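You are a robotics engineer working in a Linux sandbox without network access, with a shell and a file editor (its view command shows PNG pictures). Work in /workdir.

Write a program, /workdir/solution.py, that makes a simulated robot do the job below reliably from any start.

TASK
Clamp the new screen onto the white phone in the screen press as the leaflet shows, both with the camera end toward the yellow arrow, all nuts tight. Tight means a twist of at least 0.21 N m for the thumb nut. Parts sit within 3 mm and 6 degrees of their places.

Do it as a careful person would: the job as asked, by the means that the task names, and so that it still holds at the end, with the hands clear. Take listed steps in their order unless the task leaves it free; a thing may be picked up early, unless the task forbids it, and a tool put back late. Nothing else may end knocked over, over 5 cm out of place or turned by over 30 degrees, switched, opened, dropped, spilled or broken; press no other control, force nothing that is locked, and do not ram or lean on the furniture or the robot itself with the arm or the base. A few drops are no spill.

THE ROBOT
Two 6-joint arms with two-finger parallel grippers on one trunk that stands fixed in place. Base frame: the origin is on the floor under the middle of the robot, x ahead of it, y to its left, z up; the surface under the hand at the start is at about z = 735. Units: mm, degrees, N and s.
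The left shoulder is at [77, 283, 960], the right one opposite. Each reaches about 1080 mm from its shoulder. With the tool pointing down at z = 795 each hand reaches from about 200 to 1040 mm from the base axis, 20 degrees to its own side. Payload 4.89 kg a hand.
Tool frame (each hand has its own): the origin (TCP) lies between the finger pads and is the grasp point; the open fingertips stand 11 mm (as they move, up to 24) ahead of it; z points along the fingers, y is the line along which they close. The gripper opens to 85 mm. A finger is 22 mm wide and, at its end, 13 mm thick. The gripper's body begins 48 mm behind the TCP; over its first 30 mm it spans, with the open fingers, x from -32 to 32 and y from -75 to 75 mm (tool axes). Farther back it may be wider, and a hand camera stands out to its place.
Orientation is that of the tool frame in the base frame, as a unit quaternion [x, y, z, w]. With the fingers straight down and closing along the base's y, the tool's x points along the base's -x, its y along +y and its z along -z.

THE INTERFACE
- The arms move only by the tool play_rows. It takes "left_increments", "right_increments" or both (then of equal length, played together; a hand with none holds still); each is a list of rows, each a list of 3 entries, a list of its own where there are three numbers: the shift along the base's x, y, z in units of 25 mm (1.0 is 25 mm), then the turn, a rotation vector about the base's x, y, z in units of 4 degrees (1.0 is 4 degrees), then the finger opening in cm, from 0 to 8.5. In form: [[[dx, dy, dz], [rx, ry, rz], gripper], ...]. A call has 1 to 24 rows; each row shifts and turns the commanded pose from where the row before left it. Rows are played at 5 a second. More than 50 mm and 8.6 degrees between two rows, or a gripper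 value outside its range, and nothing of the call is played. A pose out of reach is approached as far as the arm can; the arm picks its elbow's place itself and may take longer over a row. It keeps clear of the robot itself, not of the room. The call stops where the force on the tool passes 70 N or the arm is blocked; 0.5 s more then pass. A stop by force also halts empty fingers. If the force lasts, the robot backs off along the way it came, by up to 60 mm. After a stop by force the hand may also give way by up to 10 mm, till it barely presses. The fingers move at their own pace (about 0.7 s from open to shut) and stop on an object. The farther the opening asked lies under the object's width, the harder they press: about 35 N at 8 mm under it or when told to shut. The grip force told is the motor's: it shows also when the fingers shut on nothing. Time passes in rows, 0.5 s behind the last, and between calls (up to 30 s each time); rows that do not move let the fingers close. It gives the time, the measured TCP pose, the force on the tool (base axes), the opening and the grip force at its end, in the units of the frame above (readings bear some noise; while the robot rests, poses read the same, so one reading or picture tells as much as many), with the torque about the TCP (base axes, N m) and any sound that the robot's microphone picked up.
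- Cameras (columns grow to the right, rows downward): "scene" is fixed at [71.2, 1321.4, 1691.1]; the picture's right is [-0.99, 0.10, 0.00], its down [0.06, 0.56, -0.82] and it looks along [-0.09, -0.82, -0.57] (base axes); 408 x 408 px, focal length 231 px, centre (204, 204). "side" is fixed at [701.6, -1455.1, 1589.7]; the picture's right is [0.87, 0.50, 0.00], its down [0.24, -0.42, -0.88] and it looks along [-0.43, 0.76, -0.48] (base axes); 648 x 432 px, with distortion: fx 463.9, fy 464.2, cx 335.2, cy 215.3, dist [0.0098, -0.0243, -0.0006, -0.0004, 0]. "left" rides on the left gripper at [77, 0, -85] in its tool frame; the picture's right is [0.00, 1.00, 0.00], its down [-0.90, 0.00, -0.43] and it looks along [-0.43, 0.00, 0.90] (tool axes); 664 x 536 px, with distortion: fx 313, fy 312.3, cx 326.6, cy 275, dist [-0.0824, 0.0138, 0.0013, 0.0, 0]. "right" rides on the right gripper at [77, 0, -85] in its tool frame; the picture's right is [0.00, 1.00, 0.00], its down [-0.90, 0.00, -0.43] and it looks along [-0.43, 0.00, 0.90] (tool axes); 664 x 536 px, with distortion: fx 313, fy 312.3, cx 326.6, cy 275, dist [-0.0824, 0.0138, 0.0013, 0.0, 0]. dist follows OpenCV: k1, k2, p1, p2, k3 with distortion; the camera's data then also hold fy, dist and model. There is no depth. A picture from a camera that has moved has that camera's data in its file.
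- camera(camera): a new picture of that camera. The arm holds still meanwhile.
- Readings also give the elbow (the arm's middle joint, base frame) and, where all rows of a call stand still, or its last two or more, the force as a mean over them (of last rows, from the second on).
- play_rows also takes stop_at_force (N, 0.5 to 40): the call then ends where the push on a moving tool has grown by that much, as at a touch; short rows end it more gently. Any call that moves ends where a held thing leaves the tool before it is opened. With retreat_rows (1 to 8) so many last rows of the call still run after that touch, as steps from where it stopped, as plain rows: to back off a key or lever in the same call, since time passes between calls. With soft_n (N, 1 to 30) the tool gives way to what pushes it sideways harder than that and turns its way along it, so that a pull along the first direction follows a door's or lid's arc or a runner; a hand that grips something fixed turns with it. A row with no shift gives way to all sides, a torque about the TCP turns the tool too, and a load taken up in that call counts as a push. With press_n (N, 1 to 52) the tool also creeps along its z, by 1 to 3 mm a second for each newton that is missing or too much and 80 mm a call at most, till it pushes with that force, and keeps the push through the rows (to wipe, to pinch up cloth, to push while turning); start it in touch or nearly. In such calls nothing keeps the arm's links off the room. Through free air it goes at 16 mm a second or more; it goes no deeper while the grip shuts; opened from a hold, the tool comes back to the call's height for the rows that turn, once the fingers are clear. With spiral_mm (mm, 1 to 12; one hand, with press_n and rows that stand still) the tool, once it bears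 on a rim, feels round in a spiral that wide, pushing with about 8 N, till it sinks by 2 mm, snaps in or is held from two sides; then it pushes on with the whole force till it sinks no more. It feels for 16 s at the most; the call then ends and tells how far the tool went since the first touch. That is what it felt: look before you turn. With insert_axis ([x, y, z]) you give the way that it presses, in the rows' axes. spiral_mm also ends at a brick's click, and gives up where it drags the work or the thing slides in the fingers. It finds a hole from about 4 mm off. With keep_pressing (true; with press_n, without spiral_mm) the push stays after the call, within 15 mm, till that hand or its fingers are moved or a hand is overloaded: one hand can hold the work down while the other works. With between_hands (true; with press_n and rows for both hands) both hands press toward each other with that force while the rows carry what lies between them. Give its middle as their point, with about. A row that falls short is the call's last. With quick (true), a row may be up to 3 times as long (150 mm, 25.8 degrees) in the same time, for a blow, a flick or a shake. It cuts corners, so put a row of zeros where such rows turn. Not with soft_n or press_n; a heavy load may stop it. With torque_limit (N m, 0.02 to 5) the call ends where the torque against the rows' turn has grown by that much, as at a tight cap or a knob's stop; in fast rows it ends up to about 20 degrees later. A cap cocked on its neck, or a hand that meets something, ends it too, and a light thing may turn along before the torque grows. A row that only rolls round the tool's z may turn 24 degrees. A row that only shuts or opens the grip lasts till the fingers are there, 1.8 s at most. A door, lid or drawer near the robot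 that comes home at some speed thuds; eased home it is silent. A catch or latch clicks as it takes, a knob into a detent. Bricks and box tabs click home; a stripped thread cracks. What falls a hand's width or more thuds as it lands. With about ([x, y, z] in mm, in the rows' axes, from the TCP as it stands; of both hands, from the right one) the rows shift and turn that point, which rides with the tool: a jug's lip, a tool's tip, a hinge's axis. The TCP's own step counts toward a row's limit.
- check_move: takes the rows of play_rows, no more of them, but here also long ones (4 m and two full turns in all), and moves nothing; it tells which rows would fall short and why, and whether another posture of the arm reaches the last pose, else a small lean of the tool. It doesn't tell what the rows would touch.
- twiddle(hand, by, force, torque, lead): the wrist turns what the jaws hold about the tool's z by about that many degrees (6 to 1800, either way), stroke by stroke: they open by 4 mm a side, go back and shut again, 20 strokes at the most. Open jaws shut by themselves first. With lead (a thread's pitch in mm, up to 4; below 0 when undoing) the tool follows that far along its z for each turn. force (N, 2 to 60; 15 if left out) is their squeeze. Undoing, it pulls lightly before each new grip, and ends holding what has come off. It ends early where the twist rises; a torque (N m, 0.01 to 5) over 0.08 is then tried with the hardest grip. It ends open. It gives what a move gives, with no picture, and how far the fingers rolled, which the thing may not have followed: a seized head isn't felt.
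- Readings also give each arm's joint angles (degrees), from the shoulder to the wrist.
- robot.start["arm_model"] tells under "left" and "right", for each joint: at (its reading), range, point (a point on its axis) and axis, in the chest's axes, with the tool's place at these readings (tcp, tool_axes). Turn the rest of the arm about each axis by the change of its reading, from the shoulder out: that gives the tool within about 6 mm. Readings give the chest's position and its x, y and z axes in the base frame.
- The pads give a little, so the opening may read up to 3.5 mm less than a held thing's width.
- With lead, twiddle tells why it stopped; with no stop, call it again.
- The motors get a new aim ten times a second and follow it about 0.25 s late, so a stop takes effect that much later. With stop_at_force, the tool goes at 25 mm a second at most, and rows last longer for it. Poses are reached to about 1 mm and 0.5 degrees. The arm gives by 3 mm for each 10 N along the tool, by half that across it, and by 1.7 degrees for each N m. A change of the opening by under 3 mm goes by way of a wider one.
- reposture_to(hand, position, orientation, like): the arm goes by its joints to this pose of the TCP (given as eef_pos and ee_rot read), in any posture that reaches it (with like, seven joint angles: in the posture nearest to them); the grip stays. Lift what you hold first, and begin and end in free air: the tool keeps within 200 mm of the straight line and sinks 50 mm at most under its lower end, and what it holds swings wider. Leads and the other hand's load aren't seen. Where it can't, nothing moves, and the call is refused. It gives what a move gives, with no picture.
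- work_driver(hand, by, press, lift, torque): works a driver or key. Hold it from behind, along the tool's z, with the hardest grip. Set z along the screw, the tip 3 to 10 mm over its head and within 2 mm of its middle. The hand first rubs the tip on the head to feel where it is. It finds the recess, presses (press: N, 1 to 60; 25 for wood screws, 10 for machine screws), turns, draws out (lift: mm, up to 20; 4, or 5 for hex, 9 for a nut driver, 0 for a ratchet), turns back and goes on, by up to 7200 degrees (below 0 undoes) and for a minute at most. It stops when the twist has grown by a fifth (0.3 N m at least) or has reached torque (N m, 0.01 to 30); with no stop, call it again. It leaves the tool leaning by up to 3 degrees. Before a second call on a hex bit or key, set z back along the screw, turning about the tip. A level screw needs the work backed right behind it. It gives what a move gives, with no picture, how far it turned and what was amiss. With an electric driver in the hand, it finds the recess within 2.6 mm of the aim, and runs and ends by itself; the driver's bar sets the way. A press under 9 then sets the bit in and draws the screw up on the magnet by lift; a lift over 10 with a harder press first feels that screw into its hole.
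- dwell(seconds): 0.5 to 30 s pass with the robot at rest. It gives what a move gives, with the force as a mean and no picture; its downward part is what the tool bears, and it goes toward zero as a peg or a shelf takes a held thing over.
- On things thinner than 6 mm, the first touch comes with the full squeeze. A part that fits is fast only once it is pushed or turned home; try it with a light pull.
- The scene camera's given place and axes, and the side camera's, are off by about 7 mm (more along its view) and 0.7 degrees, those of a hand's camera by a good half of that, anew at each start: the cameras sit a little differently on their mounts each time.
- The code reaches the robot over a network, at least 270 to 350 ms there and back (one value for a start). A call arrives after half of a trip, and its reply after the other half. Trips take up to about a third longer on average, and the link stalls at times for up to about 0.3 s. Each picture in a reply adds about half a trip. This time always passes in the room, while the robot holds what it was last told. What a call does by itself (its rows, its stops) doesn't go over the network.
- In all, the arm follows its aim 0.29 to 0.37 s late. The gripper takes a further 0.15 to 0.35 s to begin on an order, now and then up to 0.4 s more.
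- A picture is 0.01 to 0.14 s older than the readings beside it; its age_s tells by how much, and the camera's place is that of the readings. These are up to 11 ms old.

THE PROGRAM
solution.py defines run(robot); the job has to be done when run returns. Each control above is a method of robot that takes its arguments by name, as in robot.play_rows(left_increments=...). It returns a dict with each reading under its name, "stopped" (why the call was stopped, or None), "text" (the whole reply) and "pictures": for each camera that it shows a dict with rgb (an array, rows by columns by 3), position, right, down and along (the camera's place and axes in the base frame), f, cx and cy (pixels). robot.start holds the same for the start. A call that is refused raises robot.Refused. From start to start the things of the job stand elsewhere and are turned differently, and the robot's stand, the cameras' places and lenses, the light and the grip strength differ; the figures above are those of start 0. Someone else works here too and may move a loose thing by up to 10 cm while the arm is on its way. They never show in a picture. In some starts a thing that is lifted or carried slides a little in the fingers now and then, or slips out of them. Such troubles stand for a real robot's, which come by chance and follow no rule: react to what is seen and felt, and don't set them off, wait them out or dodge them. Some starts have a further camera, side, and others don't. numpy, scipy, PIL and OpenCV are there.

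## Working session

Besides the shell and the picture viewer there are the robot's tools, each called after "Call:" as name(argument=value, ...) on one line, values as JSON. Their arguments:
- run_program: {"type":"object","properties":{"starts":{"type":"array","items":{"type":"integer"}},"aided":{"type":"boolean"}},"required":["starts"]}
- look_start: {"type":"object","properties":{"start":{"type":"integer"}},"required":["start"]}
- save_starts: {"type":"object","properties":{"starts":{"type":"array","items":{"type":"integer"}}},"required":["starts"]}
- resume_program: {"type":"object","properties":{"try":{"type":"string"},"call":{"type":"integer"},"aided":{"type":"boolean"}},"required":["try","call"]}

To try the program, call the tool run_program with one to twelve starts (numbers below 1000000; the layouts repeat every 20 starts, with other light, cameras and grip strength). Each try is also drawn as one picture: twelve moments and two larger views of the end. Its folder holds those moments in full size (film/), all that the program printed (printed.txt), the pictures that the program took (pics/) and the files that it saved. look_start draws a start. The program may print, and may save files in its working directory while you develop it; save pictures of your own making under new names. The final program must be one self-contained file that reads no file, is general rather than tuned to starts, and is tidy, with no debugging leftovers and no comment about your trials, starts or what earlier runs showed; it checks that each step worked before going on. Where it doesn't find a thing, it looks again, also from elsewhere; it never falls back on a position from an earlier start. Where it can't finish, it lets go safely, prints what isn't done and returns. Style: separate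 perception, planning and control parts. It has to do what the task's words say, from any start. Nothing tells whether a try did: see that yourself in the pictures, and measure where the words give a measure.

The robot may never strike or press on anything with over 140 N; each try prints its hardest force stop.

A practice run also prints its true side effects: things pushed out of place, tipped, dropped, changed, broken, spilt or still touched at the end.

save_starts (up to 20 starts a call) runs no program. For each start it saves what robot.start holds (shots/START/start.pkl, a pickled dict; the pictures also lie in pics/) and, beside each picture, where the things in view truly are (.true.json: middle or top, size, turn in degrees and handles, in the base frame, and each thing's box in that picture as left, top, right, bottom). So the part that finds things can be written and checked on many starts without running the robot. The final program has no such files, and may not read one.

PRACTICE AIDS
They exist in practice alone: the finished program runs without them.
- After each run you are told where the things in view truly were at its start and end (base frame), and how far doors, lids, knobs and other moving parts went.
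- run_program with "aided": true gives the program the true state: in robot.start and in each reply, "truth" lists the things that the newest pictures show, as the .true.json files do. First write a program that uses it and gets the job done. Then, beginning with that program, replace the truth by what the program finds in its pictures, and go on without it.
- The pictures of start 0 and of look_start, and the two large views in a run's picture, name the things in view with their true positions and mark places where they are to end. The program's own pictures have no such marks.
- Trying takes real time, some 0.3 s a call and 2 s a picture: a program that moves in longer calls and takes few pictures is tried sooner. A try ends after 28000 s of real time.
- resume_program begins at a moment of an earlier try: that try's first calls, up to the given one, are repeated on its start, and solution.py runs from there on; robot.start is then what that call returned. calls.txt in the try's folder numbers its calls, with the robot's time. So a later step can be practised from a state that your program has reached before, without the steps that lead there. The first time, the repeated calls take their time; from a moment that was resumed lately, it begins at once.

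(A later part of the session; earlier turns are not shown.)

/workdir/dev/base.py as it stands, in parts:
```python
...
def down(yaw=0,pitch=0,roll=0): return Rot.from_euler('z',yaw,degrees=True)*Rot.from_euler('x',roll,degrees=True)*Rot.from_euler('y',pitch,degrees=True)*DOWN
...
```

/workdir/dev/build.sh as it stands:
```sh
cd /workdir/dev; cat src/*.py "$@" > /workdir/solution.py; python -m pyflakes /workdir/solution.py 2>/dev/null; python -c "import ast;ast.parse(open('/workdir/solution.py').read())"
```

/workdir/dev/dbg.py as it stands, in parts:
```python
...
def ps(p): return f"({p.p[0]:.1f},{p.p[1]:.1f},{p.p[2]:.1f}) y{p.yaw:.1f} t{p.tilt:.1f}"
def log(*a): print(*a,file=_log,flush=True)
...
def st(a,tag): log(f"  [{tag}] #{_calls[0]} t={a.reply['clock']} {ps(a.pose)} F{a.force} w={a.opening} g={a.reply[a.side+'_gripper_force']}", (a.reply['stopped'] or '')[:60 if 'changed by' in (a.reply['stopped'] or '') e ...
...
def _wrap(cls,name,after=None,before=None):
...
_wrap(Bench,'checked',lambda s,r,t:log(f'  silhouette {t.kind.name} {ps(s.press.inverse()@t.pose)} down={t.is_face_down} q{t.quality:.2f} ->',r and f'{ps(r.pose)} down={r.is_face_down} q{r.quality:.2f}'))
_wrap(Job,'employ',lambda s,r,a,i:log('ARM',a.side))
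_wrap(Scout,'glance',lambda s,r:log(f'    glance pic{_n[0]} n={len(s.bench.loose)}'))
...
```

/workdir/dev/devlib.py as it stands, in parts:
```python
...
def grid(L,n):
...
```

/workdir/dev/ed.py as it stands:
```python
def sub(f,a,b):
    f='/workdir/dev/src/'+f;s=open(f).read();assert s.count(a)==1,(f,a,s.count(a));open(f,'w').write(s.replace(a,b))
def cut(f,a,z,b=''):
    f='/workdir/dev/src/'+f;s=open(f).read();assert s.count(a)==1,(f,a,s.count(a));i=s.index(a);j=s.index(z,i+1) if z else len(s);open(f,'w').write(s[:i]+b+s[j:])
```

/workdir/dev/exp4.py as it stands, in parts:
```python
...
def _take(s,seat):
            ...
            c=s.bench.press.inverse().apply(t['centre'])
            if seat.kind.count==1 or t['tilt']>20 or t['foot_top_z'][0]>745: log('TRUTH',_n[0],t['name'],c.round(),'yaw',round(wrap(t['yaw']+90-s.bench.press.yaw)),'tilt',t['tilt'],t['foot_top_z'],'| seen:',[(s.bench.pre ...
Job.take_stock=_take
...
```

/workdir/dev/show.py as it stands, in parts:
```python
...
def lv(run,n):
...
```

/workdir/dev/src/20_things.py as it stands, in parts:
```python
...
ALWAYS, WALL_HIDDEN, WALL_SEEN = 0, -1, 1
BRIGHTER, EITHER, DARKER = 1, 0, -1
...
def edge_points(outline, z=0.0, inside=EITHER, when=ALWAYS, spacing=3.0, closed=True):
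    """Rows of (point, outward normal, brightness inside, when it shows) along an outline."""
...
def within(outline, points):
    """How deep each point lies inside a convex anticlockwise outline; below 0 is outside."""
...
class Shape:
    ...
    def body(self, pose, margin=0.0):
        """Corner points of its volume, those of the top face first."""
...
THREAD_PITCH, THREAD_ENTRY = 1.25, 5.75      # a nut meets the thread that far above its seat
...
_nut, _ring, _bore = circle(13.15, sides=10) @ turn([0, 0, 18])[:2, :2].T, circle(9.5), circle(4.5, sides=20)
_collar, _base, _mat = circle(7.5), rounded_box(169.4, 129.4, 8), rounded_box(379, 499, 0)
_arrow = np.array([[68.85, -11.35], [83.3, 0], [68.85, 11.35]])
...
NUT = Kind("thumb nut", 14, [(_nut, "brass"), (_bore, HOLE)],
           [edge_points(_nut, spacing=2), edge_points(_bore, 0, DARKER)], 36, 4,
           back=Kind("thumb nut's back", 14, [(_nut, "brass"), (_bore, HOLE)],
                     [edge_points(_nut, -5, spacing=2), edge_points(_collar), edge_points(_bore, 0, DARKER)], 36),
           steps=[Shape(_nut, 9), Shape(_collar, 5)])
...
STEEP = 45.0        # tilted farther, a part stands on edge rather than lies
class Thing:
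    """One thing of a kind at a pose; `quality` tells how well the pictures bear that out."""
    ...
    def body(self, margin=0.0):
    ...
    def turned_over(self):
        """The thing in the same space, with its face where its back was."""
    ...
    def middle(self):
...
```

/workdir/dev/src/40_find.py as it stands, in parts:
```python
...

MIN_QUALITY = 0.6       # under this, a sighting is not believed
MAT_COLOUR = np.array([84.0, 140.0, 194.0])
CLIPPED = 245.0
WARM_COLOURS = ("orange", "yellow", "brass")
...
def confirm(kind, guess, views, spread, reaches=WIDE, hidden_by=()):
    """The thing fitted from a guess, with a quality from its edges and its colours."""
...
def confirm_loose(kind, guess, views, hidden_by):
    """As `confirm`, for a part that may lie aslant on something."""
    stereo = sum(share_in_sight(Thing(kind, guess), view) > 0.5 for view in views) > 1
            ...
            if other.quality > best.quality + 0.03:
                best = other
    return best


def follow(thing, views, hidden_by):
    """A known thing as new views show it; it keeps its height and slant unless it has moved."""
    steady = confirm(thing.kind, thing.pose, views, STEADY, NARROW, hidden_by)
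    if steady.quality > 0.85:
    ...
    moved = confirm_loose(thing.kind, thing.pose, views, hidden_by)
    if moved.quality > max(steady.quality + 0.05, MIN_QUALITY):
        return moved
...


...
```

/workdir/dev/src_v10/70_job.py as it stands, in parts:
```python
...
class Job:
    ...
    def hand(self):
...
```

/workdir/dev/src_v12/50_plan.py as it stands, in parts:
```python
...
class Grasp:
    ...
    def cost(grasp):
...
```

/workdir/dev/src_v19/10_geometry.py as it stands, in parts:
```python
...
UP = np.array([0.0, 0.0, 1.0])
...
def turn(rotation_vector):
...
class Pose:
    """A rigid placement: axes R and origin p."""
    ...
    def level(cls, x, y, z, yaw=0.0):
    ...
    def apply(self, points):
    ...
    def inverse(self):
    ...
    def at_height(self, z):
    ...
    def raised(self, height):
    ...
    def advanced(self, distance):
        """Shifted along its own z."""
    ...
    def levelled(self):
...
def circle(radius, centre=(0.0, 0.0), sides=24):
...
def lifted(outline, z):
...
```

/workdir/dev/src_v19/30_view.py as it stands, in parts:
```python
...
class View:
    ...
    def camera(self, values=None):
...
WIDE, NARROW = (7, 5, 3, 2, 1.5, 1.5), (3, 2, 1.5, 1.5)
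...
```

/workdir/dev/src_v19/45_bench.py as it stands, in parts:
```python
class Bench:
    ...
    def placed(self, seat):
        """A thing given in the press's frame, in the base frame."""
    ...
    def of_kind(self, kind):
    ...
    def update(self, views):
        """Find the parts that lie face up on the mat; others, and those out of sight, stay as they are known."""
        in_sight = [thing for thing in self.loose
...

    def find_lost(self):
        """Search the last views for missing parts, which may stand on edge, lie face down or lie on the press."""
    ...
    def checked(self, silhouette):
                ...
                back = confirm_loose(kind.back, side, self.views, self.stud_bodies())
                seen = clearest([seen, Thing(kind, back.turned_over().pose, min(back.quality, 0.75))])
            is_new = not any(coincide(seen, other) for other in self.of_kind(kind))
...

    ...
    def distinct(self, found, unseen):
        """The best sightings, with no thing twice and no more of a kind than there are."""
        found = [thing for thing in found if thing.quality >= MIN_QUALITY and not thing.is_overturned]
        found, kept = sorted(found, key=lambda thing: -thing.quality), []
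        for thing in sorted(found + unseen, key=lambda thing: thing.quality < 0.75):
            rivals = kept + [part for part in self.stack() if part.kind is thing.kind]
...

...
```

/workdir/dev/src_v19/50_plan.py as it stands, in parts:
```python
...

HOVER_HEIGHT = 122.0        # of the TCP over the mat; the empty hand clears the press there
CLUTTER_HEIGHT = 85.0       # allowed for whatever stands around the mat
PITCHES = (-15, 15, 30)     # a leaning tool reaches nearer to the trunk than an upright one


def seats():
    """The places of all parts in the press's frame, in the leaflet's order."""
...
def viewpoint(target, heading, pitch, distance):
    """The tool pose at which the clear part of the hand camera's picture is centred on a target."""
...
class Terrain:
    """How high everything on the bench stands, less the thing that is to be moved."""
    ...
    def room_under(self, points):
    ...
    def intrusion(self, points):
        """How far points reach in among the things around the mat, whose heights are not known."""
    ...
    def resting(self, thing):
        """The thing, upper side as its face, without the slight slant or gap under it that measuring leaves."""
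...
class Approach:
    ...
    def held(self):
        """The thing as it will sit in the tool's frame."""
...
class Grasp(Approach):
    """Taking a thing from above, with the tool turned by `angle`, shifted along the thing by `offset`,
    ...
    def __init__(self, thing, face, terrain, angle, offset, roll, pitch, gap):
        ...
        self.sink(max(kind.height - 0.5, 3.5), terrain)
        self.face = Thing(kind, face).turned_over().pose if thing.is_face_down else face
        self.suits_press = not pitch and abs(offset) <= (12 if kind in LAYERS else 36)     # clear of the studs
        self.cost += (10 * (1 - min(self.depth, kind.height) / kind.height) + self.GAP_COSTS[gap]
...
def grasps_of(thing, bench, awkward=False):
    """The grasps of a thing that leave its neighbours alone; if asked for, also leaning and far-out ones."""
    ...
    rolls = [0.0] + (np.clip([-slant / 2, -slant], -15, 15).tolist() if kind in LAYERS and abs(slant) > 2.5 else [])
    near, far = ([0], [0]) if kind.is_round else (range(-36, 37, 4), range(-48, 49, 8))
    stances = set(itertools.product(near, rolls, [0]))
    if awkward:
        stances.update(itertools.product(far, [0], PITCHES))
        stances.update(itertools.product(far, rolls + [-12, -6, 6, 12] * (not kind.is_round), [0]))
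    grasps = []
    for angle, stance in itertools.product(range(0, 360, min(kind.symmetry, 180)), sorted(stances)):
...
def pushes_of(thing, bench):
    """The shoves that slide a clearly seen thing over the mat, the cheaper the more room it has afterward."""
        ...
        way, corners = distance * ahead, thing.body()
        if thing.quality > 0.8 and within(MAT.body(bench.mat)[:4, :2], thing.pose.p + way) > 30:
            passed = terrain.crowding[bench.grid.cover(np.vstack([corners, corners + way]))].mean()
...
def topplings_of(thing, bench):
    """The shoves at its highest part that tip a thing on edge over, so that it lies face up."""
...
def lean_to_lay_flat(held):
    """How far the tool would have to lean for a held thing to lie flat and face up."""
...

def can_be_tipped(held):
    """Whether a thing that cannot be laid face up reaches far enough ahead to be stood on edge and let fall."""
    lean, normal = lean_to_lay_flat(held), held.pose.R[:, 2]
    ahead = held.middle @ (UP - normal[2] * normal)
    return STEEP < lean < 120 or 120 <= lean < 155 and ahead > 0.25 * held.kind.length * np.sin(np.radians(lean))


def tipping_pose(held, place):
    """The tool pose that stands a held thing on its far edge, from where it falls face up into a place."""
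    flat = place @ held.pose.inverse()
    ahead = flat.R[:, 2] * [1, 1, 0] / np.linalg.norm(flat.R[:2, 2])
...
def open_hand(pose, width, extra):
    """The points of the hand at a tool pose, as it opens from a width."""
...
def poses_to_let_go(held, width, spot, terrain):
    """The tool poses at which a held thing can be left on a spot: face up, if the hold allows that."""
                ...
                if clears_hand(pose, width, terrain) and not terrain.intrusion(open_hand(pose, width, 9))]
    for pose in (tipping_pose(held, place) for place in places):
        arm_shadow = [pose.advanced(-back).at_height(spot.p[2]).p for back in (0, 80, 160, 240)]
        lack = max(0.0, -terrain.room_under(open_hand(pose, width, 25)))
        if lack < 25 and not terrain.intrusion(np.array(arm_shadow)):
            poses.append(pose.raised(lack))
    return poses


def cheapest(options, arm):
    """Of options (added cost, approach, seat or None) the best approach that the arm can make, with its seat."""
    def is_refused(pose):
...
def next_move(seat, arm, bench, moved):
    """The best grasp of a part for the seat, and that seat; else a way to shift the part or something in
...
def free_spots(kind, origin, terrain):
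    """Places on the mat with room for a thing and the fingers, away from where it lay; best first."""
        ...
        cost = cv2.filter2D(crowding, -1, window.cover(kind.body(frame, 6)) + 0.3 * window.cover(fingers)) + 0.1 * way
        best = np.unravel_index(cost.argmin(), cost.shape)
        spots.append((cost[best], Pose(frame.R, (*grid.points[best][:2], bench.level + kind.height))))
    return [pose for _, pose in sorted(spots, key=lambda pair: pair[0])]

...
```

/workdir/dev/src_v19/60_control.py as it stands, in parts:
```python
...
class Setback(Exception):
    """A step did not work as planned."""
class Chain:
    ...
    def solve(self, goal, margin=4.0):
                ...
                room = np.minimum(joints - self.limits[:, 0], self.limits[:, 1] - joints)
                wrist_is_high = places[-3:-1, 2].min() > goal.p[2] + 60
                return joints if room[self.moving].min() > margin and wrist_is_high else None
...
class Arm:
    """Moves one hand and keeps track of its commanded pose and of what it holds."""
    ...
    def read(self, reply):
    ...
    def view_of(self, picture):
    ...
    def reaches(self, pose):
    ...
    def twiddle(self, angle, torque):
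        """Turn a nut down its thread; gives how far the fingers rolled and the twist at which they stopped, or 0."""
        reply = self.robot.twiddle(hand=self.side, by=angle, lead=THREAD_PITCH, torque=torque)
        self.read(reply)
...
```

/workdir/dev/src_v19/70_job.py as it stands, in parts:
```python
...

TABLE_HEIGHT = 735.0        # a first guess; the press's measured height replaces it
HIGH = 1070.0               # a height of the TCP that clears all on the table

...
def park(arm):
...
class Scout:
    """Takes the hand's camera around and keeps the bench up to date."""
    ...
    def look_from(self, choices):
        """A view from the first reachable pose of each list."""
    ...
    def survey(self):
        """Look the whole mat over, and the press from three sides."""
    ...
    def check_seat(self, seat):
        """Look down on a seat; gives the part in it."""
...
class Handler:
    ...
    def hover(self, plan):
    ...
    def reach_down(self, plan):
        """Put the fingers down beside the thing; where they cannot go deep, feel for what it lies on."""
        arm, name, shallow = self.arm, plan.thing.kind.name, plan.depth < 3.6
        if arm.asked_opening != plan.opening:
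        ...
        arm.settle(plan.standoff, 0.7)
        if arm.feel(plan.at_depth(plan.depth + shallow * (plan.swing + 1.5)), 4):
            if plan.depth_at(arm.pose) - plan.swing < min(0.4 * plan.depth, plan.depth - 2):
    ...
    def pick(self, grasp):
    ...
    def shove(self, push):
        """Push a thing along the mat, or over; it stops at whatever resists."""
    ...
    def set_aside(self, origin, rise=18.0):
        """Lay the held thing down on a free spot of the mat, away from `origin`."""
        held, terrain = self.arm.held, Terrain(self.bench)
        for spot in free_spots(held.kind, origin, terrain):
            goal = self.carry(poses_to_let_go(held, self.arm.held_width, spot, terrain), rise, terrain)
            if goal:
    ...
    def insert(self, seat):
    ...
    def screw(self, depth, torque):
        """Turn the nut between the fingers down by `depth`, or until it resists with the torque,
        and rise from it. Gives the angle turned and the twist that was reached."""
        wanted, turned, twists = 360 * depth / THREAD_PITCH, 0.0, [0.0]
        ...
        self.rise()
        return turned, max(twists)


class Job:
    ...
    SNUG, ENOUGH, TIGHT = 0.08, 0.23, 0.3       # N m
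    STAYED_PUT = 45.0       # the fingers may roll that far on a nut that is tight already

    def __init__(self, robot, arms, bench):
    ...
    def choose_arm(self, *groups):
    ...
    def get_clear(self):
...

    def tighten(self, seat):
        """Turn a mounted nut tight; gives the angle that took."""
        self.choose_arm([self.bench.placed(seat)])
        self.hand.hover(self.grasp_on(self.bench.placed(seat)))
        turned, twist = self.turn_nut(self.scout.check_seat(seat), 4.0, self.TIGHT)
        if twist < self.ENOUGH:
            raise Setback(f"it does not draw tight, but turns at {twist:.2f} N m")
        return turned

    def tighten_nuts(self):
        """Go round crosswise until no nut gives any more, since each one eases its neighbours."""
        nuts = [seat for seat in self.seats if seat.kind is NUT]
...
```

```bash
cd /workdir/dev; python - <<'EOF'
from ed import *
sub('20_things.py','_collar, _base, _mat = circle(7.5),','_collar, _base, _mat = circle(9),')
sub('20_things.py','''[edge_points(_nut, -5, spacing=2), edge_points(_collar), edge_points(_bore, 0, DARKER)], 36),''',
'''[edge_points(_nut, -5, spacing=2), edge_points(_collar, -5, DARKER, WALL_SEEN),
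                      edge_points(_collar, 0, BRIGHTER, WALL_SEEN), edge_points(_bore, 0, DARKER)], 36),''')
sub('40_find.py','''    """As `confirm`, for a part that may lie aslant on something."""''','''    """As `confirm`, for a part that may lie aslant on something, or a nut with its collar up."""''')
sub('40_find.py','''                best = other
    return best
''','''                best = other
    if kind is NUT and 0.3 < best.quality < 0.85:
        back = confirm(NUT.back, best.pose.levelled().at_height(guess.p[2]), views, spread, WIDE, hidden_by)
        if back.quality > max(best.quality + 0.08, FAIR_QUALITY):
            return Thing(NUT, back.turned_over().pose, FAIR_QUALITY)
    return best
''')
sub('40_find.py','''    if moved.quality > max(steady.quality + 0.05, MIN_QUALITY):''','''    if moved.is_face_down or moved.quality > max(steady.quality + 0.05, MIN_QUALITY):''')
sub('40_find.py','''MIN_QUALITY = 0.6       # under this, a sighting is not believed
''','''MIN_QUALITY = 0.6       # under this, a sighting is not believed
FAIR_QUALITY = 0.75     # believed, but searched for anew at each look
''')
sub('45_bench.py','min(back.quality, 0.75))','min(back.quality, FAIR_QUALITY))')
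sub('45_bench.py','key=lambda thing: thing.quality < 0.75)','key=lambda thing: thing.quality < FAIR_QUALITY)')
sub('45_bench.py','thing.quality >= MIN_QUALITY and not thing.is_overturned]','thing.quality >= MIN_QUALITY and thing.pose.tilt <= STEEP]')
sub('45_bench.py','"""Find the parts that lie face up on the mat; others, and those out of sight, stay as they are known."""','"""Find the parts that lie flat on the mat; others, and those out of sight, stay as they are known."""')
EOF
cat > t62.py <<'EOF'
from t24 import *
for run,ns,m,gl in ('023_start136',range(59,66),12,72),('023_start136',range(74,81),14,81),('023_start136',range(83,90),14,90),('022_start4',range(115,122),11,None),('022_start8',range(132,139),11,None):
    b,V=bench_from(run,ns,m)
    if run[:3]=='022': b.mounted=seats()[:8];b.update(V)
    b.find_lost();print(run,[(ps(t.upper_side),round(t.quality,2),t.is_face_down) for t in b.of_kind(NUT)])
    if gl:
        b.update([lv(run,gl)]);print('   glance',[(ps(t.upper_side),round(t.quality,2),t.is_face_down) for t in b.of_kind(NUT) if t.quality<.9])
    if ns[0]==74: pickle.dump((b.mat.R,b.mat.p),open('/tmp/m.pkl','wb'));B=b
b=B;t=b.of_kind(NUT)[0];T=Terrain(b,t);face=T.resting(t).pose
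for pitch in -30,-35,30:
  for off in -8,-4,0,4,8:
    g=Grasp(t,face,T,180,off,0,pitch,6.0);h=g.held();n=h.pose.R[:,2];lean=lean_to_lay_flat(h)
    ahead=h.middle@(UP-n[2]*n)/np.sin(np.radians(lean))
    spot=Pose.level(480,-200,751,0);p=tipping_pose(h,spot);T2=Terrain(b)
    print(pitch,off,'depth',round(g.depth,1),'mid',h.middle,'n',n,'ahead',round(ahead,1),'tool tilt',round(p.tilt),'z',round(p.p[2]-737,1),'room',round(T2.room_under(open_hand(p,26.3,25)),1),'nutlow',round(h.kind.body(p@h.pose)[:,2].min()-737,1))
EOF
python t62.py
```

```text
023_start136 [('(284.0,-179.7,751.0) yaw 1.9 tilt 1.1', np.float64(0.98), np.False_), ('(338.5,-226.6,751.0) yaw 13.5 tilt 0.8', np.float64(0.97), np.False_), ('(358.7,-117.3,751.0) yaw -5.7 tilt 0.9', 0.75, np.True_)]
   glance [('(359.1,-117.5,751.0) yaw -5.4 tilt 0.2', 0.75, np.True_)]
023_start136 [('(482.3,-35.3,751.0) yaw -4.1 tilt 0.3', 0.75, np.True_)]
   glance [('(482.1,-35.2,751.0) yaw -4.1 tilt 0.1', 0.75, np.True_)]
023_start136 [('(479.5,-40.9,751.0) yaw -0.2 tilt 0.1', 0.75, np.True_)]
   glance [('(479.0,-40.7,751.0) yaw -0.5 tilt 0.2', 0.75, np.True_)]
022_start4 [('(365.1,-181.6,751.3) yaw 2.8 tilt 0.4', np.float64(1.0), np.False_), ('(257.6,-48.2,750.2) yaw -13.4 tilt 7.8', np.float64(0.96), np.False_), ('(511.6,-284.2,751.3) yaw 7.8 tilt 0.9', np.float64(0.95), np.False_), ('(502.7,-41.3,751.3) yaw -8.7 tilt 0.5', 0.75, np.True_)]
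022_start8 [('(249.1,-119.0,751.2) yaw -9.7 tilt 0.9', np.float64(0.99), np.False_), ('(392.6,-209.9,751.2) yaw 13.3 tilt 0.5', np.float64(0.98), np.False_), ('(316.8,-211.1,751.2) yaw 2.2 tilt 0.6', np.float64(0.97), np.False_), ('(356.3,-121.2,751.2) yaw 4.3 tilt 0.7', 0.75, np.True_)]
-30 -8 depth 7.8 mid [14.52 -0.   19.24] n [0.5  0.   0.87] ahead -3.0 tool tilt 70 z 7.8 room -10.7 nutlow 0.0
-30 -4 depth 12.2 mid [ 8.86 -0.   17.45] n [0.5  0.   0.87] ahead 1.0 tool tilt 70 z 12.5 room -6.0 nutlow 0.0
-30 0 depth 12.2 mid [ 5.4  -0.   19.45] n [0.5  0.   0.87] ahead 5.0 tool tilt 70 z 16.4 room -2.1 nutlow 0.0
-30 4 depth 12.2 mid [ 1.94 -0.   21.45] n [0.5  0.   0.87] ahead 9.0 tool tilt 70 z 20.3 room 1.8 nutlow 0.0
-30 8 depth 12.2 mid [-1.53 -0.   23.45] n [0.5  0.   0.87] ahead 13.0 tool tilt 70 z 24.3 room 5.8 nutlow 0.0
-35 -8 depth 10.6 mid [12.49 -0.   16.42] n [0.57 0.   0.82] ahead -0.8 tool tilt 65 z 10.5 room -9.6 nutlow 0.0
-35 -4 depth 12.0 mid [ 8.42  0.   17.58] n [0.57 0.   0.82] ahead 3.2 tool tilt 65 z 14.6 room -5.5 nutlow 0.0
-35 0 depth 12.0 mid [ 5.14 -0.   19.87] n [0.57 0.   0.82] ahead 7.2 tool tilt 65 z 18.6 room -1.5 nutlow 0.0
-35 4 depth 12.0 mid [ 1.87 -0.   22.17] n [0.57 0.   0.82] ahead 11.2 tool tilt 65 z 22.5 room 2.4 nutlow 0.0
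-35 8 depth 12.0 mid [-1.41 -0.   24.46] n [0.57 0.   0.82] ahead 15.2 tool tilt 65 z 26.4 room 6.4 nutlow 0.0
30 -8 depth -1.7 mid [-5.43 -0.   35.51] n [-0.5   0.    0.87] ahead 13.0 tool tilt 70 z 21.9 room -52.2 nutlow 0.0
30 -4 depth -1.7 mid [-8.9   0.   33.51] n [-0.5   0.    0.87] ahead 9.0 tool tilt 70 z 17.9 room -56.1 nutlow 0.0
30 0 depth -0.9 mid [-11.93   0.    30.75] n [-0.5   0.    0.87] ahead 5.0 tool tilt 70 z 14.1 room -59.9 nutlow 0.0
30 4 depth -0.9 mid [-15.39  -0.    28.75] n [-0.5   0.    0.87] ahead 1.0 tool tilt 70 z 10.2 room -63.9 nutlow 0.0
30 8 depth 3.3 mid [-16.76  -0.    23.12] n [-0.5   0.    0.87] ahead -3.0 tool tilt 70 z 7.0 room -67.1 nutlow 0.0
```

```bash
cd /workdir/dev; cat > /tmp/e2.py <<'EOF'
import sys;sys.path.insert(0,'/workdir/dev')
from ed import *
cut('50_plan.py','def can_be_tipped(held):','def tipping_pose(','''def can_be_tipped(held):
    """Whether a thing that cannot be laid face up reaches far enough ahead to be stood on edge and let fall.
    A small one does only if the camera ends up on top of the hand."""
    lean, normal = lean_to_lay_flat(held), held.pose.R[:, 2]
    ahead = held.middle @ (UP - normal[2] * normal)
    needed = 0.0 if held.kind.is_round and normal[0] > 0 else 31.0
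    return STEEP < lean < 120 or 120 <= lean < 155 and ahead > needed * np.sin(np.radians(lean))


''')
sub('50_plan.py','''    if awkward:
        stances.update(itertools.product(far, [0], PITCHES))
''','''    if awkward:
        stances.update([NUT_TIPPING_STANCE] * (kind is NUT and thing.is_face_down))
        stances.update(itertools.product(far, [0], PITCHES))
''')
sub('50_plan.py','''reaches nearer to the trunk than an upright one
''','''reaches nearer to the trunk than an upright one
NUT_TIPPING_STANCE = (2, 0, -30)        # offset, roll and pitch of a grasp that can stand a nut on its rim
''')
cut('50_plan.py','''    for pose in (tipping_pose(held, place) for place in places):''','def cheapest(','''    for pose in (tipping_pose(held, place) for place in places):
        wrist = pose.apply(np.vstack([lifted(circle(50), -back) for back in range(100, 300, 6)]))
        arm_shadow = [pose.advanced(-back).at_height(spot.p[2]).p for back in (0, 80, 160, 240)]
        lack = max(0.0, -terrain.room_under(np.vstack([open_hand(pose, width, 25), wrist])))
        if lack < 0.2 * held.kind.length and not terrain.intrusion(np.array(arm_shadow)):
            poses.append(pose.raised(lack))
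    return poses


''')
cut('50_plan.py','''        best = np.unravel_index(cost.argmin(), cost.shape)
''','''    return [pose for _, pose in sorted(spots''','''        limit = cost.min() + 40
        while cost.min() < limit:
            best = np.unravel_index(cost.argmin(), cost.shape)
            spots.append((cost[best], Pose(frame.R, (*grid.points[best][:2], bench.level + kind.height))))
            cost[np.linalg.norm(grid.points - grid.points[best], axis=-1) < 50] = np.inf
''')
sub('60_control.py','''places[-3:-1, 2].min() > goal.p[2] + 60''','''places[-3:-1, 2].min() > max(goal.p[2] + 60, TABLE_HEIGHT + 150)''')
sub('70_job.py','''TABLE_HEIGHT = 735.0        # a first guess; the press's measured height replaces it
''','')
sub('50_plan.py','''HOVER_HEIGHT = 122.0 ''','''TABLE_HEIGHT = 735.0        # roughly; the measured foot of the press gives the mat's exact level
HOVER_HEIGHT = 122.0 ''')
sub('70_job.py','''        held, terrain = self.arm.held, Terrain(self.bench)
''','''        held, terrain = self.arm.held, Terrain(self.bench)
        rise = CLUTTER_HEIGHT if can_be_tipped(held) else rise
''')
# shallow grasps
sub('70_job.py','plan.thing.kind.name, plan.depth < 3.6','plan.thing.kind.name, plan.depth < 3.6')
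# tightening
sub('70_job.py','''        and rise from it. Gives the angle turned and the twist that was reached."""''','''        and rise from it. Gives the twist that was reached."""''')
sub('70_job.py','''        return turned, max(twists)
''','''        return max(twists)
''')
sub('70_job.py','''    STAYED_PUT = 45.0       # the fingers may roll that far on a nut that is tight already
''','''    STAYED_PUT = 0.7        # a nut that goes down by less hardly eases its neighbours
''')
cut('70_job.py','''    def tighten(self, seat):''','''    def tighten_nuts(self):''','''    def tighten(self, seat):
        """Turn a mounted nut tight; gives how far it is seen to have gone down."""
        self.choose_arm([self.bench.placed(seat)])
        self.hand.hover(self.grasp_on(self.bench.placed(seat)))
        nut = self.scout.check_seat(seat)
        twist = self.turn_nut(nut, 4.0, self.TIGHT)
        if twist < self.ENOUGH:
            raise Setback(f"it does not draw tight, but turns at {twist:.2f} N m")
        return nut.pose.p[2] - self.scout.check_seat(seat).pose.p[2]

''')
sub('60_control.py','''lead=THREAD_PITCH, torque=torque)''','''lead=THREAD_PITCH, torque=torque,
                                   force=max(15.0, 130 * torque))''')
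EOF
python /tmp/e2.py; sed -n 85,125p /workdir/runs/023_start138/log.txt | cut -c1-230 | head -5; grep -n "SETBACK\|Grasp screen\|down dz\|touch4" /workdir/runs/023_start138/log.txt | sed -n 1,32p | cut -c1-200
cat > t63.py <<'EOF'
from t48 import *
for run,ns,m in ('023_start136',range(59,66),12),('023_start136',range(74,81),14),('022_start4',range(115,122),8),('022_start8',range(132,139),8):
    b,V=bench_from(run,ns,m);side=list(V[0].o['pictures'])[0]
    b.loose=[t for t in b.loose if t.kind is not NUT or t.is_face_down];print(run,len(b.loose),ps(b.mat))
    arm=Arm(FakeRobot(int(run.split('start')[1])),side);arm.aim=arm.aim.at_height(860)
    g,s=next_move(b.placed(seats()[14]),arm,b,[]);print('  ->',gs(g),bool(s))
    held=g.held();b.loose.remove(g.thing);t0=time.time();T=Terrain(b);S=free_spots(NUT,g.thing.pose,T);n=[]
    for k,spot in enumerate(S):
        n+=[f'{k}:{p.p[:2].round()} h{p.heading:.0f} t{p.tilt:.0f} z{p.p[2]-b.level:.0f}' for p in poses_to_let_go(held,g.width,spot,T) if arm.reaches(p) and arm.reaches(p.raised(85))]
    print('    ',can_be_tipped(held),len(S),len(n),n[:4],round(time.time()-t0,1))
EOF
python t63.py
```

```text
  [down dz=[ 0.33 -0.12  0.85]] #265 t=588.6 (489.3,49.2,762.7) y180.0 t14.8 F[ 0.2 -0.5  0. ] w=0.0 g=24.8  
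  [shoved] #269 t=598.1 (489.1,86.3,858.7) y180.0 t14.8 F[ 0.3  0.8 -0.4] w=85.4 g=0.0  
    glance pic49 n=12
  hover pic50 screen (490.0,115.6,744.6) y-2.2 t10.8 h-2 tilt0 Grasp c24.1
    glance pic50 n=12
9:  [down dz=[ 0.73  1.1  -0.04]] #31 t=72.5 (492.7,273.7,762.7) y179.1 t7.9 F[-0.4  0.  -0.3] w=70.4 g=0.1  
20:  [down dz=[-0.16 -0.16 -0.29]] #56 t=126.9 (592.6,172.7,758.9) y-167.4 t6.0 F[-1.1 -0.2  0. ] w=70.1 g=0.0  
22:  [  touch4 left 11.9] #63 t=140.8 (479.2,-41.6,765.3) y180.0 t0.3 F[ 0.4 -0.9  0.4] w=58.1 g=24.9 stopped in row 3 (left hand): the force on the tool changed  
28:  [down dz=[-0.27 -0.57  0.51]] #75 t=163.5 (445.3,-42.2,761.7) y179.6 t5.6 F[-0.1 -0.8  0.3] w=70.3 g=0.1  
37:  Grasp screen (522.8,98.5,742.7) y2.0 t7.9 q1.00 h2 [-4.   -0.14 14.12] tilt0 open70 depth1.4 cost6.0
38:  [down dz=[ 1.11 -1.14 -0.41]] #100 t=217.2 (517.7,97.3,757.2) y-177.9 t0.4 F[0.8 0.3 0. ] w=70.3 g=0.1  
39:!! SETBACK #102 pic18 q[0.25, 0.13, 0.24, 0.17] the fingers did not close on the screen
45:  Grasp screen (523.2,96.4,742.3) y0.1 t7.8 q1.00 h0 [-12.    -0.14  14.41] tilt0 open70 depth1.1 cost13.0
46:  [down dz=[ 0.12  0.2  -0.34]] #136 t=295.7 (511.1,96.7,757.1) y179.7 t0.1 F[ 0.   0.1 -0.1] w=70.5 g=0.1  
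47:!! SETBACK #138 pic26 q[0.2, 0.2, 0.18, 0.15] the fingers did not close on the screen
55:  [down dz=[ 0.41 -0.19 -0.06]] #171 t=373.9 (600.1,95.9,763.2) y179.9 t0.1 F[-1.1  0.3  0.3] w=0.2 g=23.0  
60:  Grasp screen (488.2,96.1,742.4) y-0.0 t7.7 q1.00 h-0 [ 4.   -0.13 14.38] tilt0 open70 depth1.2 cost11.7
62:  [down dz=[-0.36 -0.16  0.07]] #190 t=416.9 (492.5,96.1,756.7) y-179.8 t0.2 F[-0.3 -0.2 -0.2] w=69.6 g=0.2  
63:!! SETBACK #192 pic36 q[0.23, 0.12, 0.17, 0.13] the fingers did not close on the screen
71:  [down dz=[0.9  0.15 0.22]] #227 t=501.8 (488.6,141.1,766.9) y89.7 t0.2 F[ 0.  -0.3 -0.3] w=0.0 g=23.9  
78:  [down dz=[-0.01 -0.2  -0.5 ]] #243 t=540.5 (488.1,143.2,767.7) y179.9 t0.2 F[-0.2  0.1  0.3] w=0.0 g=22.1  
85:  [down dz=[ 0.33 -0.12  0.85]] #265 t=588.6 (489.3,49.2,762.7) y180.0 t14.8 F[ 0.2 -0.5  0. ] w=0.0 g=24.8  
90:  Grasp screen (490.2,115.6,744.7) y-2.2 t10.8 q1.00 h-2 [-0.   -0.19 12.16] tilt0 open70 depth1.9 cost23.9
92:  [down dz=[ 0.31  0.86 -0.16]] #279 t=618.8 (490.0,116.7,757.0) y178.1 t0.5 F[ 0.  -0.3 -0.7] w=70.0 g=0.0  
93:!! SETBACK #281 pic50 q[0.37, 0.28, 0.18, 0.21] the fingers did not close on the screen
100:  [down dz=[-0.11 -0.47  0.46]] #313 t=693.9 (492.0,160.0,770.1) y178.2 t0.4 F[-0.2  0.3  0.6] w=0.1 g=22.5  
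106:  [  touch4 left 0.8] #329 t=734.6 (488.2,49.3,760.9) y-179.8 t0.0 F[-0.5 -0.6  0.4] w=0.1 g=24.7 stopped in row 1 (left hand): the force on the tool changed  
107:  [down dz=[0.28 0.03 0.69]] #330 t=736.1 (488.1,49.3,760.9) y-179.8 t0.1 F[-0.8 -0.3  0.1] w=0.1 g=23.9  
112:  Grasp screen (488.3,126.4,746.3) y0.1 t0.2 q1.00 h0 [ 4.    0.   15.96] tilt0 open70 depth3.5 cost15.4
113:  [down dz=[ 1.   -1.18 -0.13]] #347 t=774.9 (491.3,125.2,762.1) y-179.9 t0.3 F[-0.4 -0.2 -1. ] w=70.0 g=0.0  
115:!! SETBACK #351 pic62 q[0.31, 0.2, 0.18, 0.22] the screen slipped out of the fingers
123:  Grasp screen (324.3,50.4,770.4) y-175.6 t12.4 q0.99 h4 [ 0.    0.21 11.44] tilt0 open70 depth1.8 cost4.6
124:  [down dz=[0.65 0.37 0.44]] #386 t=862.5 (323.7,50.5,781.4) y-175.8 t0.4 F[ 0.7  1.4 -0.5] w=69.9 g=0.0  
135:  [down dz=[-0.62 -0.18  0.06]] #409 t=909.5 (568.5,-174.9,756.9) y74.7 t0.2 F[-0.7 -0.6 -0.4] w=70.5 g=0.1  
137:  [  touch4 left 11.2] #416 t=925.7 (494.4,-41.5,764.4) y179.9 t0.3 F[0.6 0.5 1.5] w=58.0 g=29.5 stopped in row 3 (left hand): the force on the tool changed  
143:  [down dz=[ 0.02 -0.03 -0.46]] #427 t=946.0 (443.9,-41.7,762.7) y179.9 t4.9 F[1.  0.6 0.6] w=69.9 g=0.0  
153:  [down dz=[ 0.05 -0.33 -0.44]] #448 t=984.1 (353.6,-105.1,757.4) y165.1 t0.1 F[-0.4  0.   0. ] w=70.0 g=0.1  
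023_start136 1 (451.9,-50.1,737.0) yaw -0.0 tilt 0.0Traceback (most recent call last):
  File "/workdir/dev/t63.py", line 6, in <module>
    g,s=next_move(b.placed(seats()[14]),arm,b,[]);print('  ->',gs(g),bool(s))
        ~~~~~~~~~^^^^^^^^^^^^^^^^^^^^^^^^^^^^^^^^
  File "/workdir/dev/src/50_plan.py", line 386, in next_move
    options += [(detour + 3 * repeats, plan, None) for plan in ways_to_shift(thing, bench)]
                                                               ~~~~~~~~~~~~~^^^^^^^^^^^^^^
  File "/workdir/dev/src/50_plan.py", line 259, in ways_to_shift
    return grasps_of(thing, bench, awkward=True) + pushes_of(thing, bench)
           ~~~~~~~~~^^^^^^^^^^^^^^^^^^^^^^^^^^^^
  File "/workdir/dev/src/50_plan.py", line 205, in grasps_of
    stances.update([NUT_TIPPING_STANCE] * (kind is NUT and thing.is_face_down))
                   ~~~~~~~~~~~~~~~~~~~~~^~~~~~~~~~~~~~~~~~~~~~~~~~~~~~~~~~~~~~
TypeError: can't multiply sequence by non-int of type 'numpy.bool'
```

```bash
cd /workdir/dev; python - <<'EOF'
from ed import *
sub('50_plan.py','''        stances.update([NUT_TIPPING_STANCE] * (kind is NUT and thing.is_face_down))
''','''        stances.update([NUT_TIPPING_STANCE] if kind is NUT and thing.is_face_down else [])
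''')
sub('70_job.py','plan.depth < 3.6','plan.depth < 3.4')
sub('70_job.py','shallow * (plan.swing + 1.5)','shallow * (plan.swing + 3.5)')
EOF
python t63.py
```

```text
023_start136 1 (451.9,-50.1,737.0) yaw -0.0 tilt 0.0
  -> Grasp thumb nut h102 [ 7.74  1.9  24.74] tilt30 g6.0 d6.4 c10.5 False
     True 163 44 ['7:[ 385. -161.] h-18 t70 z19', '9:[ 469. -145.] h-63 t70 z19', '10:[ 451. -168.] h-18 t70 z19', '17:[ 451. -173.] h27 t70 z19'] 5.1
023_start136 1 (452.0,-50.2,737.0) yaw -0.0 tilt 0.0
  -> Grasp thumb nut h176 [ 3.67 -0.   20.45] tilt30 g6.0 d12.2 c6.0 False
     True 165 59 ['1:[488. -95.] h-45 t70 z22', '3:[500.   5.] h45 t70 z19', '7:[544. -20.] h45 t70 z19', '9:[541.  -9.] h90 t70 z19'] 5.1
022_start4 4 (452.1,-50.3,737.3) yaw 0.0 tilt 0.0
  -> Grasp thumb nut h171 [ 3.67 -0.   20.45] tilt30 g6.0 d12.2 c6.0 False
     True 153 65 ['2:[541. -17.] h45 t70 z19', '4:[ 503. -110.] h-45 t70 z22', '6:[544. -80.] h-45 t70 z19', '7:[542.   5.] h-45 t70 z19'] 4.8
022_start8 4 (401.9,-0.2,737.2) yaw -0.0 tilt 0.0
  -> Grasp thumb nut h40 [ 6.8   1.18 18.64] tilt30 g6.0 d12.2 c6.0 False
     True 136 37 ['4:[ 408. -117.] h9 t70 z19', '10:[ 447. -110.] h-36 t70 z20', '12:[ 414. -147.] h54 t70 z19', '16:[ 426. -157.] h-36 t70 z19'] 4.2
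```

```bash
cd /workdir/dev; python - <<'EOF'
from ed import *
sub('50_plan.py','''            cost[np.linalg.norm(grid.points - grid.points[best], axis=-1) < 50] = np.inf
''','''            cv2.circle(cost, (int(best[1]), int(best[0])), int(50 / grid.step), float(limit), -1)
''')
sub('50_plan.py','''        self.face = Thing(kind, face).turned_over().pose if thing.is_face_down else face
''','''        if thing.is_face_down:
            self.holds &= self.depth > kind.height - 0.5 * kind.steps[0].height     # past a nut's collar
        self.face = Thing(kind, face).turned_over().pose if thing.is_face_down else face
''')
EOF
time python t63.py
cat > exp6.py <<'EOF'

def _flip(job,t):
    b,arm=job.bench,job.arm
    b.loose.remove(t);t=Thing(NUT,t.turned_over().pose,.75);b.loose.append(t)
    plan,_=cheapest([(0,p,None) for p in grasps_of(t,b,True) if can_be_tipped(p.held())],arm)
    if plan is None: return log('NO PRETEND PLAN')
    job.hand.hover(plan);job.hand.pick(plan);job.hand.set_aside(t.pose);st(arm,'tipped')
    t=b.loose[-1];p=t.middle*[1,1,0]+[0,0,750]
    job.scout.look_from([[viewpoint(p,h,0,230) for h in(0,40,-40)]]);log('PRETEND',ps(t.pose),'pic',_n[0],_truth(p))
    T=_near(p)
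    if T and 60<T['tilt']<120:
        t=Thing(NUT,Pose(turn([0,0,np.degrees(np.arctan2(t.pose.R[1,2],t.pose.R[0,2]))])@turn([0,90,0]),T['centre']).advanced(7),.6);b.loose[-1]=t
        plan,_=cheapest([(0,q,None) for q in topplings_of(t,b)],arm);job.hand.hover(plan);job.hand.shove(plan)
    job.scout.survey();log('AFTER PRETEND',_truth(p))
_seen=[]
def _look(s):
    reply=s.robot.camera(camera=s.side);_seen.append(reply.get('truth',[]))
    return s.view_of(reply['pictures'][s.side])
Arm.look=_look
def _near(p,k=1): return min([t for T in _seen[-k:] for t in T if t['name']=='thumb nut'],key=lambda t:np.linalg.norm(np.subtract(t['centre'],p)),default=None)
def _truth(p):
    t=_near(p,7 if len(_seen)>7 and _J[0].arm.opening>80 else 1);return t and (t['centre'],t['tilt'],t['foot_top_z'])
_sv=Scout.survey
def _survey(s):
    _sv(s);log('   TRUTH nuts',sorted({(tuple(t['centre']),t['tilt']) for T in _seen[-7:] for t in T if t['name']=='thumb nut' and t['tilt']>10}),'| down',[(t.middle.round().tolist(),round(t.pose.tilt),bool(t.is_face_down)) for t in s.bench.of_kind(NUT) if t.is_overturned])
Scout.survey=_survey
def _jobrun(job):
    park(job.idle)
    for seat in job.seats[:11]: job.persist(job.fit_part,seat)
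    for k in range(3):
        job.scout.survey()
        try:_flip(job,[t for t in job.bench.of_kind(NUT) if not t.is_overturned][0])
        except Setback: job.get_clear()
    for seat in job.seats[11:]: job.persist(job.fit_nut,seat)
    job.tighten_nuts()
Job.run=_jobrun
EOF
python - <<'EOF'
s=open('/workdir/dev/dbg.py').read()
s=s.replace("""_wrap(Job,'employ'""","""_wrap(Job,'tighten',lambda s,r,seat:log(f'  GAVE {r:.2f}'))
_wrap(Job,'employ'""")
open('/workdir/dev/dbg.py','w').write(s)
EOF
bash build.sh dbg.py exp6.py
```

```text
023_start136 1 (451.9,-50.1,737.0) yaw -0.0 tilt 0.0
Traceback (most recent call last):
  File "/workdir/dev/t63.py", line 6, in <module>
    g,s=next_move(b.placed(seats()[14]),arm,b,[]);print('  ->',gs(g),bool(s))
                                                               ~~^^^
  File "/workdir/dev/t43.py", line 2, in gs
    def gs(g): return f'{type(g).__name__} {g.thing.kind.name} h{g.pose.heading:.0f} {g.held().middle if not isinstance(g,Push) else g.way} tilt{g.pose.tilt:.0f} g{(g.opening-g.width)/2:.1f} d{g.depth:.1f} c{g.cost:.1f}'
                                            ^^^^^^^
AttributeError: 'NoneType' object has no attribute 'thing'

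real	0m6.150s
user	0m5.669s
sys	0m0.553s
```

```bash
cd /workdir/dev; cat > t64.py <<'EOF'
from t48 import *
b,V=bench_from('023_start136',range(59,66),14)
b.loose=[t for t in b.loose if t.kind is not NUT or t.is_face_down];t=b.loose[0];print(ps(b.press.inverse()@t.upper_side))
T=Terrain(b,t);face=T.resting(t).pose
for pitch in 0,-15,15,30,-30:
    print(pitch,[[round(Grasp(t,face,T,a,0,0,pitch,gap).depth) for gap in (6,2.5,1.5)] for a in range(0,360,36)])
t.quality=.9
print([gs(p) for p in sorted(pushes_of(t,b),key=lambda p:p.cost)[:4]])
EOF
python t64.py
```

```text
Traceback (most recent call last):
  File "/workdir/dev/t64.py", line 3, in <module>
    b.loose=[t for t in b.loose if t.kind is not NUT or t.is_face_down];t=b.loose[0];print(ps(b.press.inverse()@t.upper_side))
                                                                          ~~~~~~~^^^
IndexError: list index out of range
```

```bash
cd /workdir/dev; sed -i 's/range(59,66),14/range(59,66),12/' t64.py; python t64.py
```

```text
(-17.5,-79.6,0.0) yaw -10.1 tilt 0.9
0 [[-9, -9, -9], [-58, -45, -45], [-36, -21, -21], [0, 0, 0], [-7, -7, -7], [-9, -9, -9], [-58, -45, -45], [-36, -21, -21], [0, 0, 0], [-7, -7, -7]]
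-15 [[-12, -12, -12], [-47, -45, -45], [-45, -44, -42], [2, 2, 3], [-11, -10, -9], [-44, -43, -43], [-45, -45, -45], [-25, -23, -23], [2, 2, 3], [-1, -1, -1]]
15 [[-44, -43, -43], [-45, -45, -45], [-25, -23, -23], [2, 2, 3], [-1, -1, -1], [-12, -12, -12], [-47, -45, -45], [-45, -44, -42], [2, 2, 3], [-11, -10, -9]]
30 [[-40, -39, -39], [-56, -46, -46], [-40, -40, -40], [-17, -17, -16], [-9, -9, -9], [-30, -30, -30], [-46, -46, -46], [-40, -39, -38], [6, 6, 6], [-7, -7, -7]]
-30 [[-30, -30, -30], [-46, -46, -46], [-40, -39, -38], [6, 6, 6], [-7, -7, -7], [-40, -39, -39], [-56, -46, -46], [-40, -40, -40], [-20, -19, -19], [-9, -9, -9]]
['Push thumb nut h84 [38.81 -3.85 -0.  ] tilt15 g0.0 d7.2 c12.0', 'Push thumb nut h-96 [38.81 -3.85 -0.  ] tilt15 g0.0 d7.2 c12.0', 'Push thumb nut h-96 [-38.81   3.85   0.  ] tilt0 g0.0 d13.0 c15.4', 'Push thumb nut h84 [-38.81   3.85   0.  ] tilt0 g0.0 d13.0 c15.4']
```

```bash
cd /workdir/dev; python - <<'EOF'
from ed import *
sub('50_plan.py','if thing.quality > 0.8 and within(','if thing.quality >= FAIR_QUALITY and within(')
sub('50_plan.py','near, far = ([0], [0]) if','near, far = ([0], [-4, 0, 4]) if')
EOF
time python t63.py; bash build.sh dbg.py exp6.py
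```

```text
023_start136 1 (451.9,-50.1,737.0) yaw -0.0 tilt 0.0
  -> Push thumb nut h84 [38.81 -3.85 -0.  ] tilt15 g0.0 d7.2 c13.5 False
     False 165 2516 ['0:[ 436. -149.] h-144 t16 z32', '0:[ 448. -132.] h-108 t16 z32', '0:[ 448. -111.] h-72 t16 z32', '0:[435. -94.] h-36 t16 z32'] 37.9
023_start136 1 (452.0,-50.2,737.0) yaw -0.0 tilt 0.0
  -> Grasp thumb nut h176 [ 3.67 -0.   20.45] tilt30 g6.0 d12.2 c6.0 False
     True 168 60 ['1:[488. -95.] h-45 t70 z22', '3:[500.   5.] h45 t70 z19', '7:[544. -20.] h45 t70 z19', '9:[541.  -9.] h90 t70 z19'] 3.5
022_start4 4 (452.1,-50.3,737.3) yaw 0.0 tilt 0.0
  -> Grasp thumb nut h171 [ 3.67 -0.   20.45] tilt30 g6.0 d12.2 c6.0 False
     True 161 68 ['2:[541. -17.] h45 t70 z19', '4:[ 503. -110.] h-45 t70 z22', '6:[544. -80.] h-45 t70 z19', '7:[542.   5.] h-45 t70 z19'] 3.2
022_start8 4 (401.9,-0.2,737.2) yaw -0.0 tilt 0.0
  -> Grasp thumb nut h40 [ 6.8   1.18 18.64] tilt30 g6.0 d12.2 c6.0 False
     True 139 36 ['4:[ 408. -117.] h9 t70 z19', '10:[ 446. -110.] h-36 t70 z20', '12:[ 416. -145.] h54 t70 z19', '16:[ 395. -166.] h-36 t70 z19'] 2.5
real	1m24.272s
user	1m21.158s
sys	0m1.007s
```

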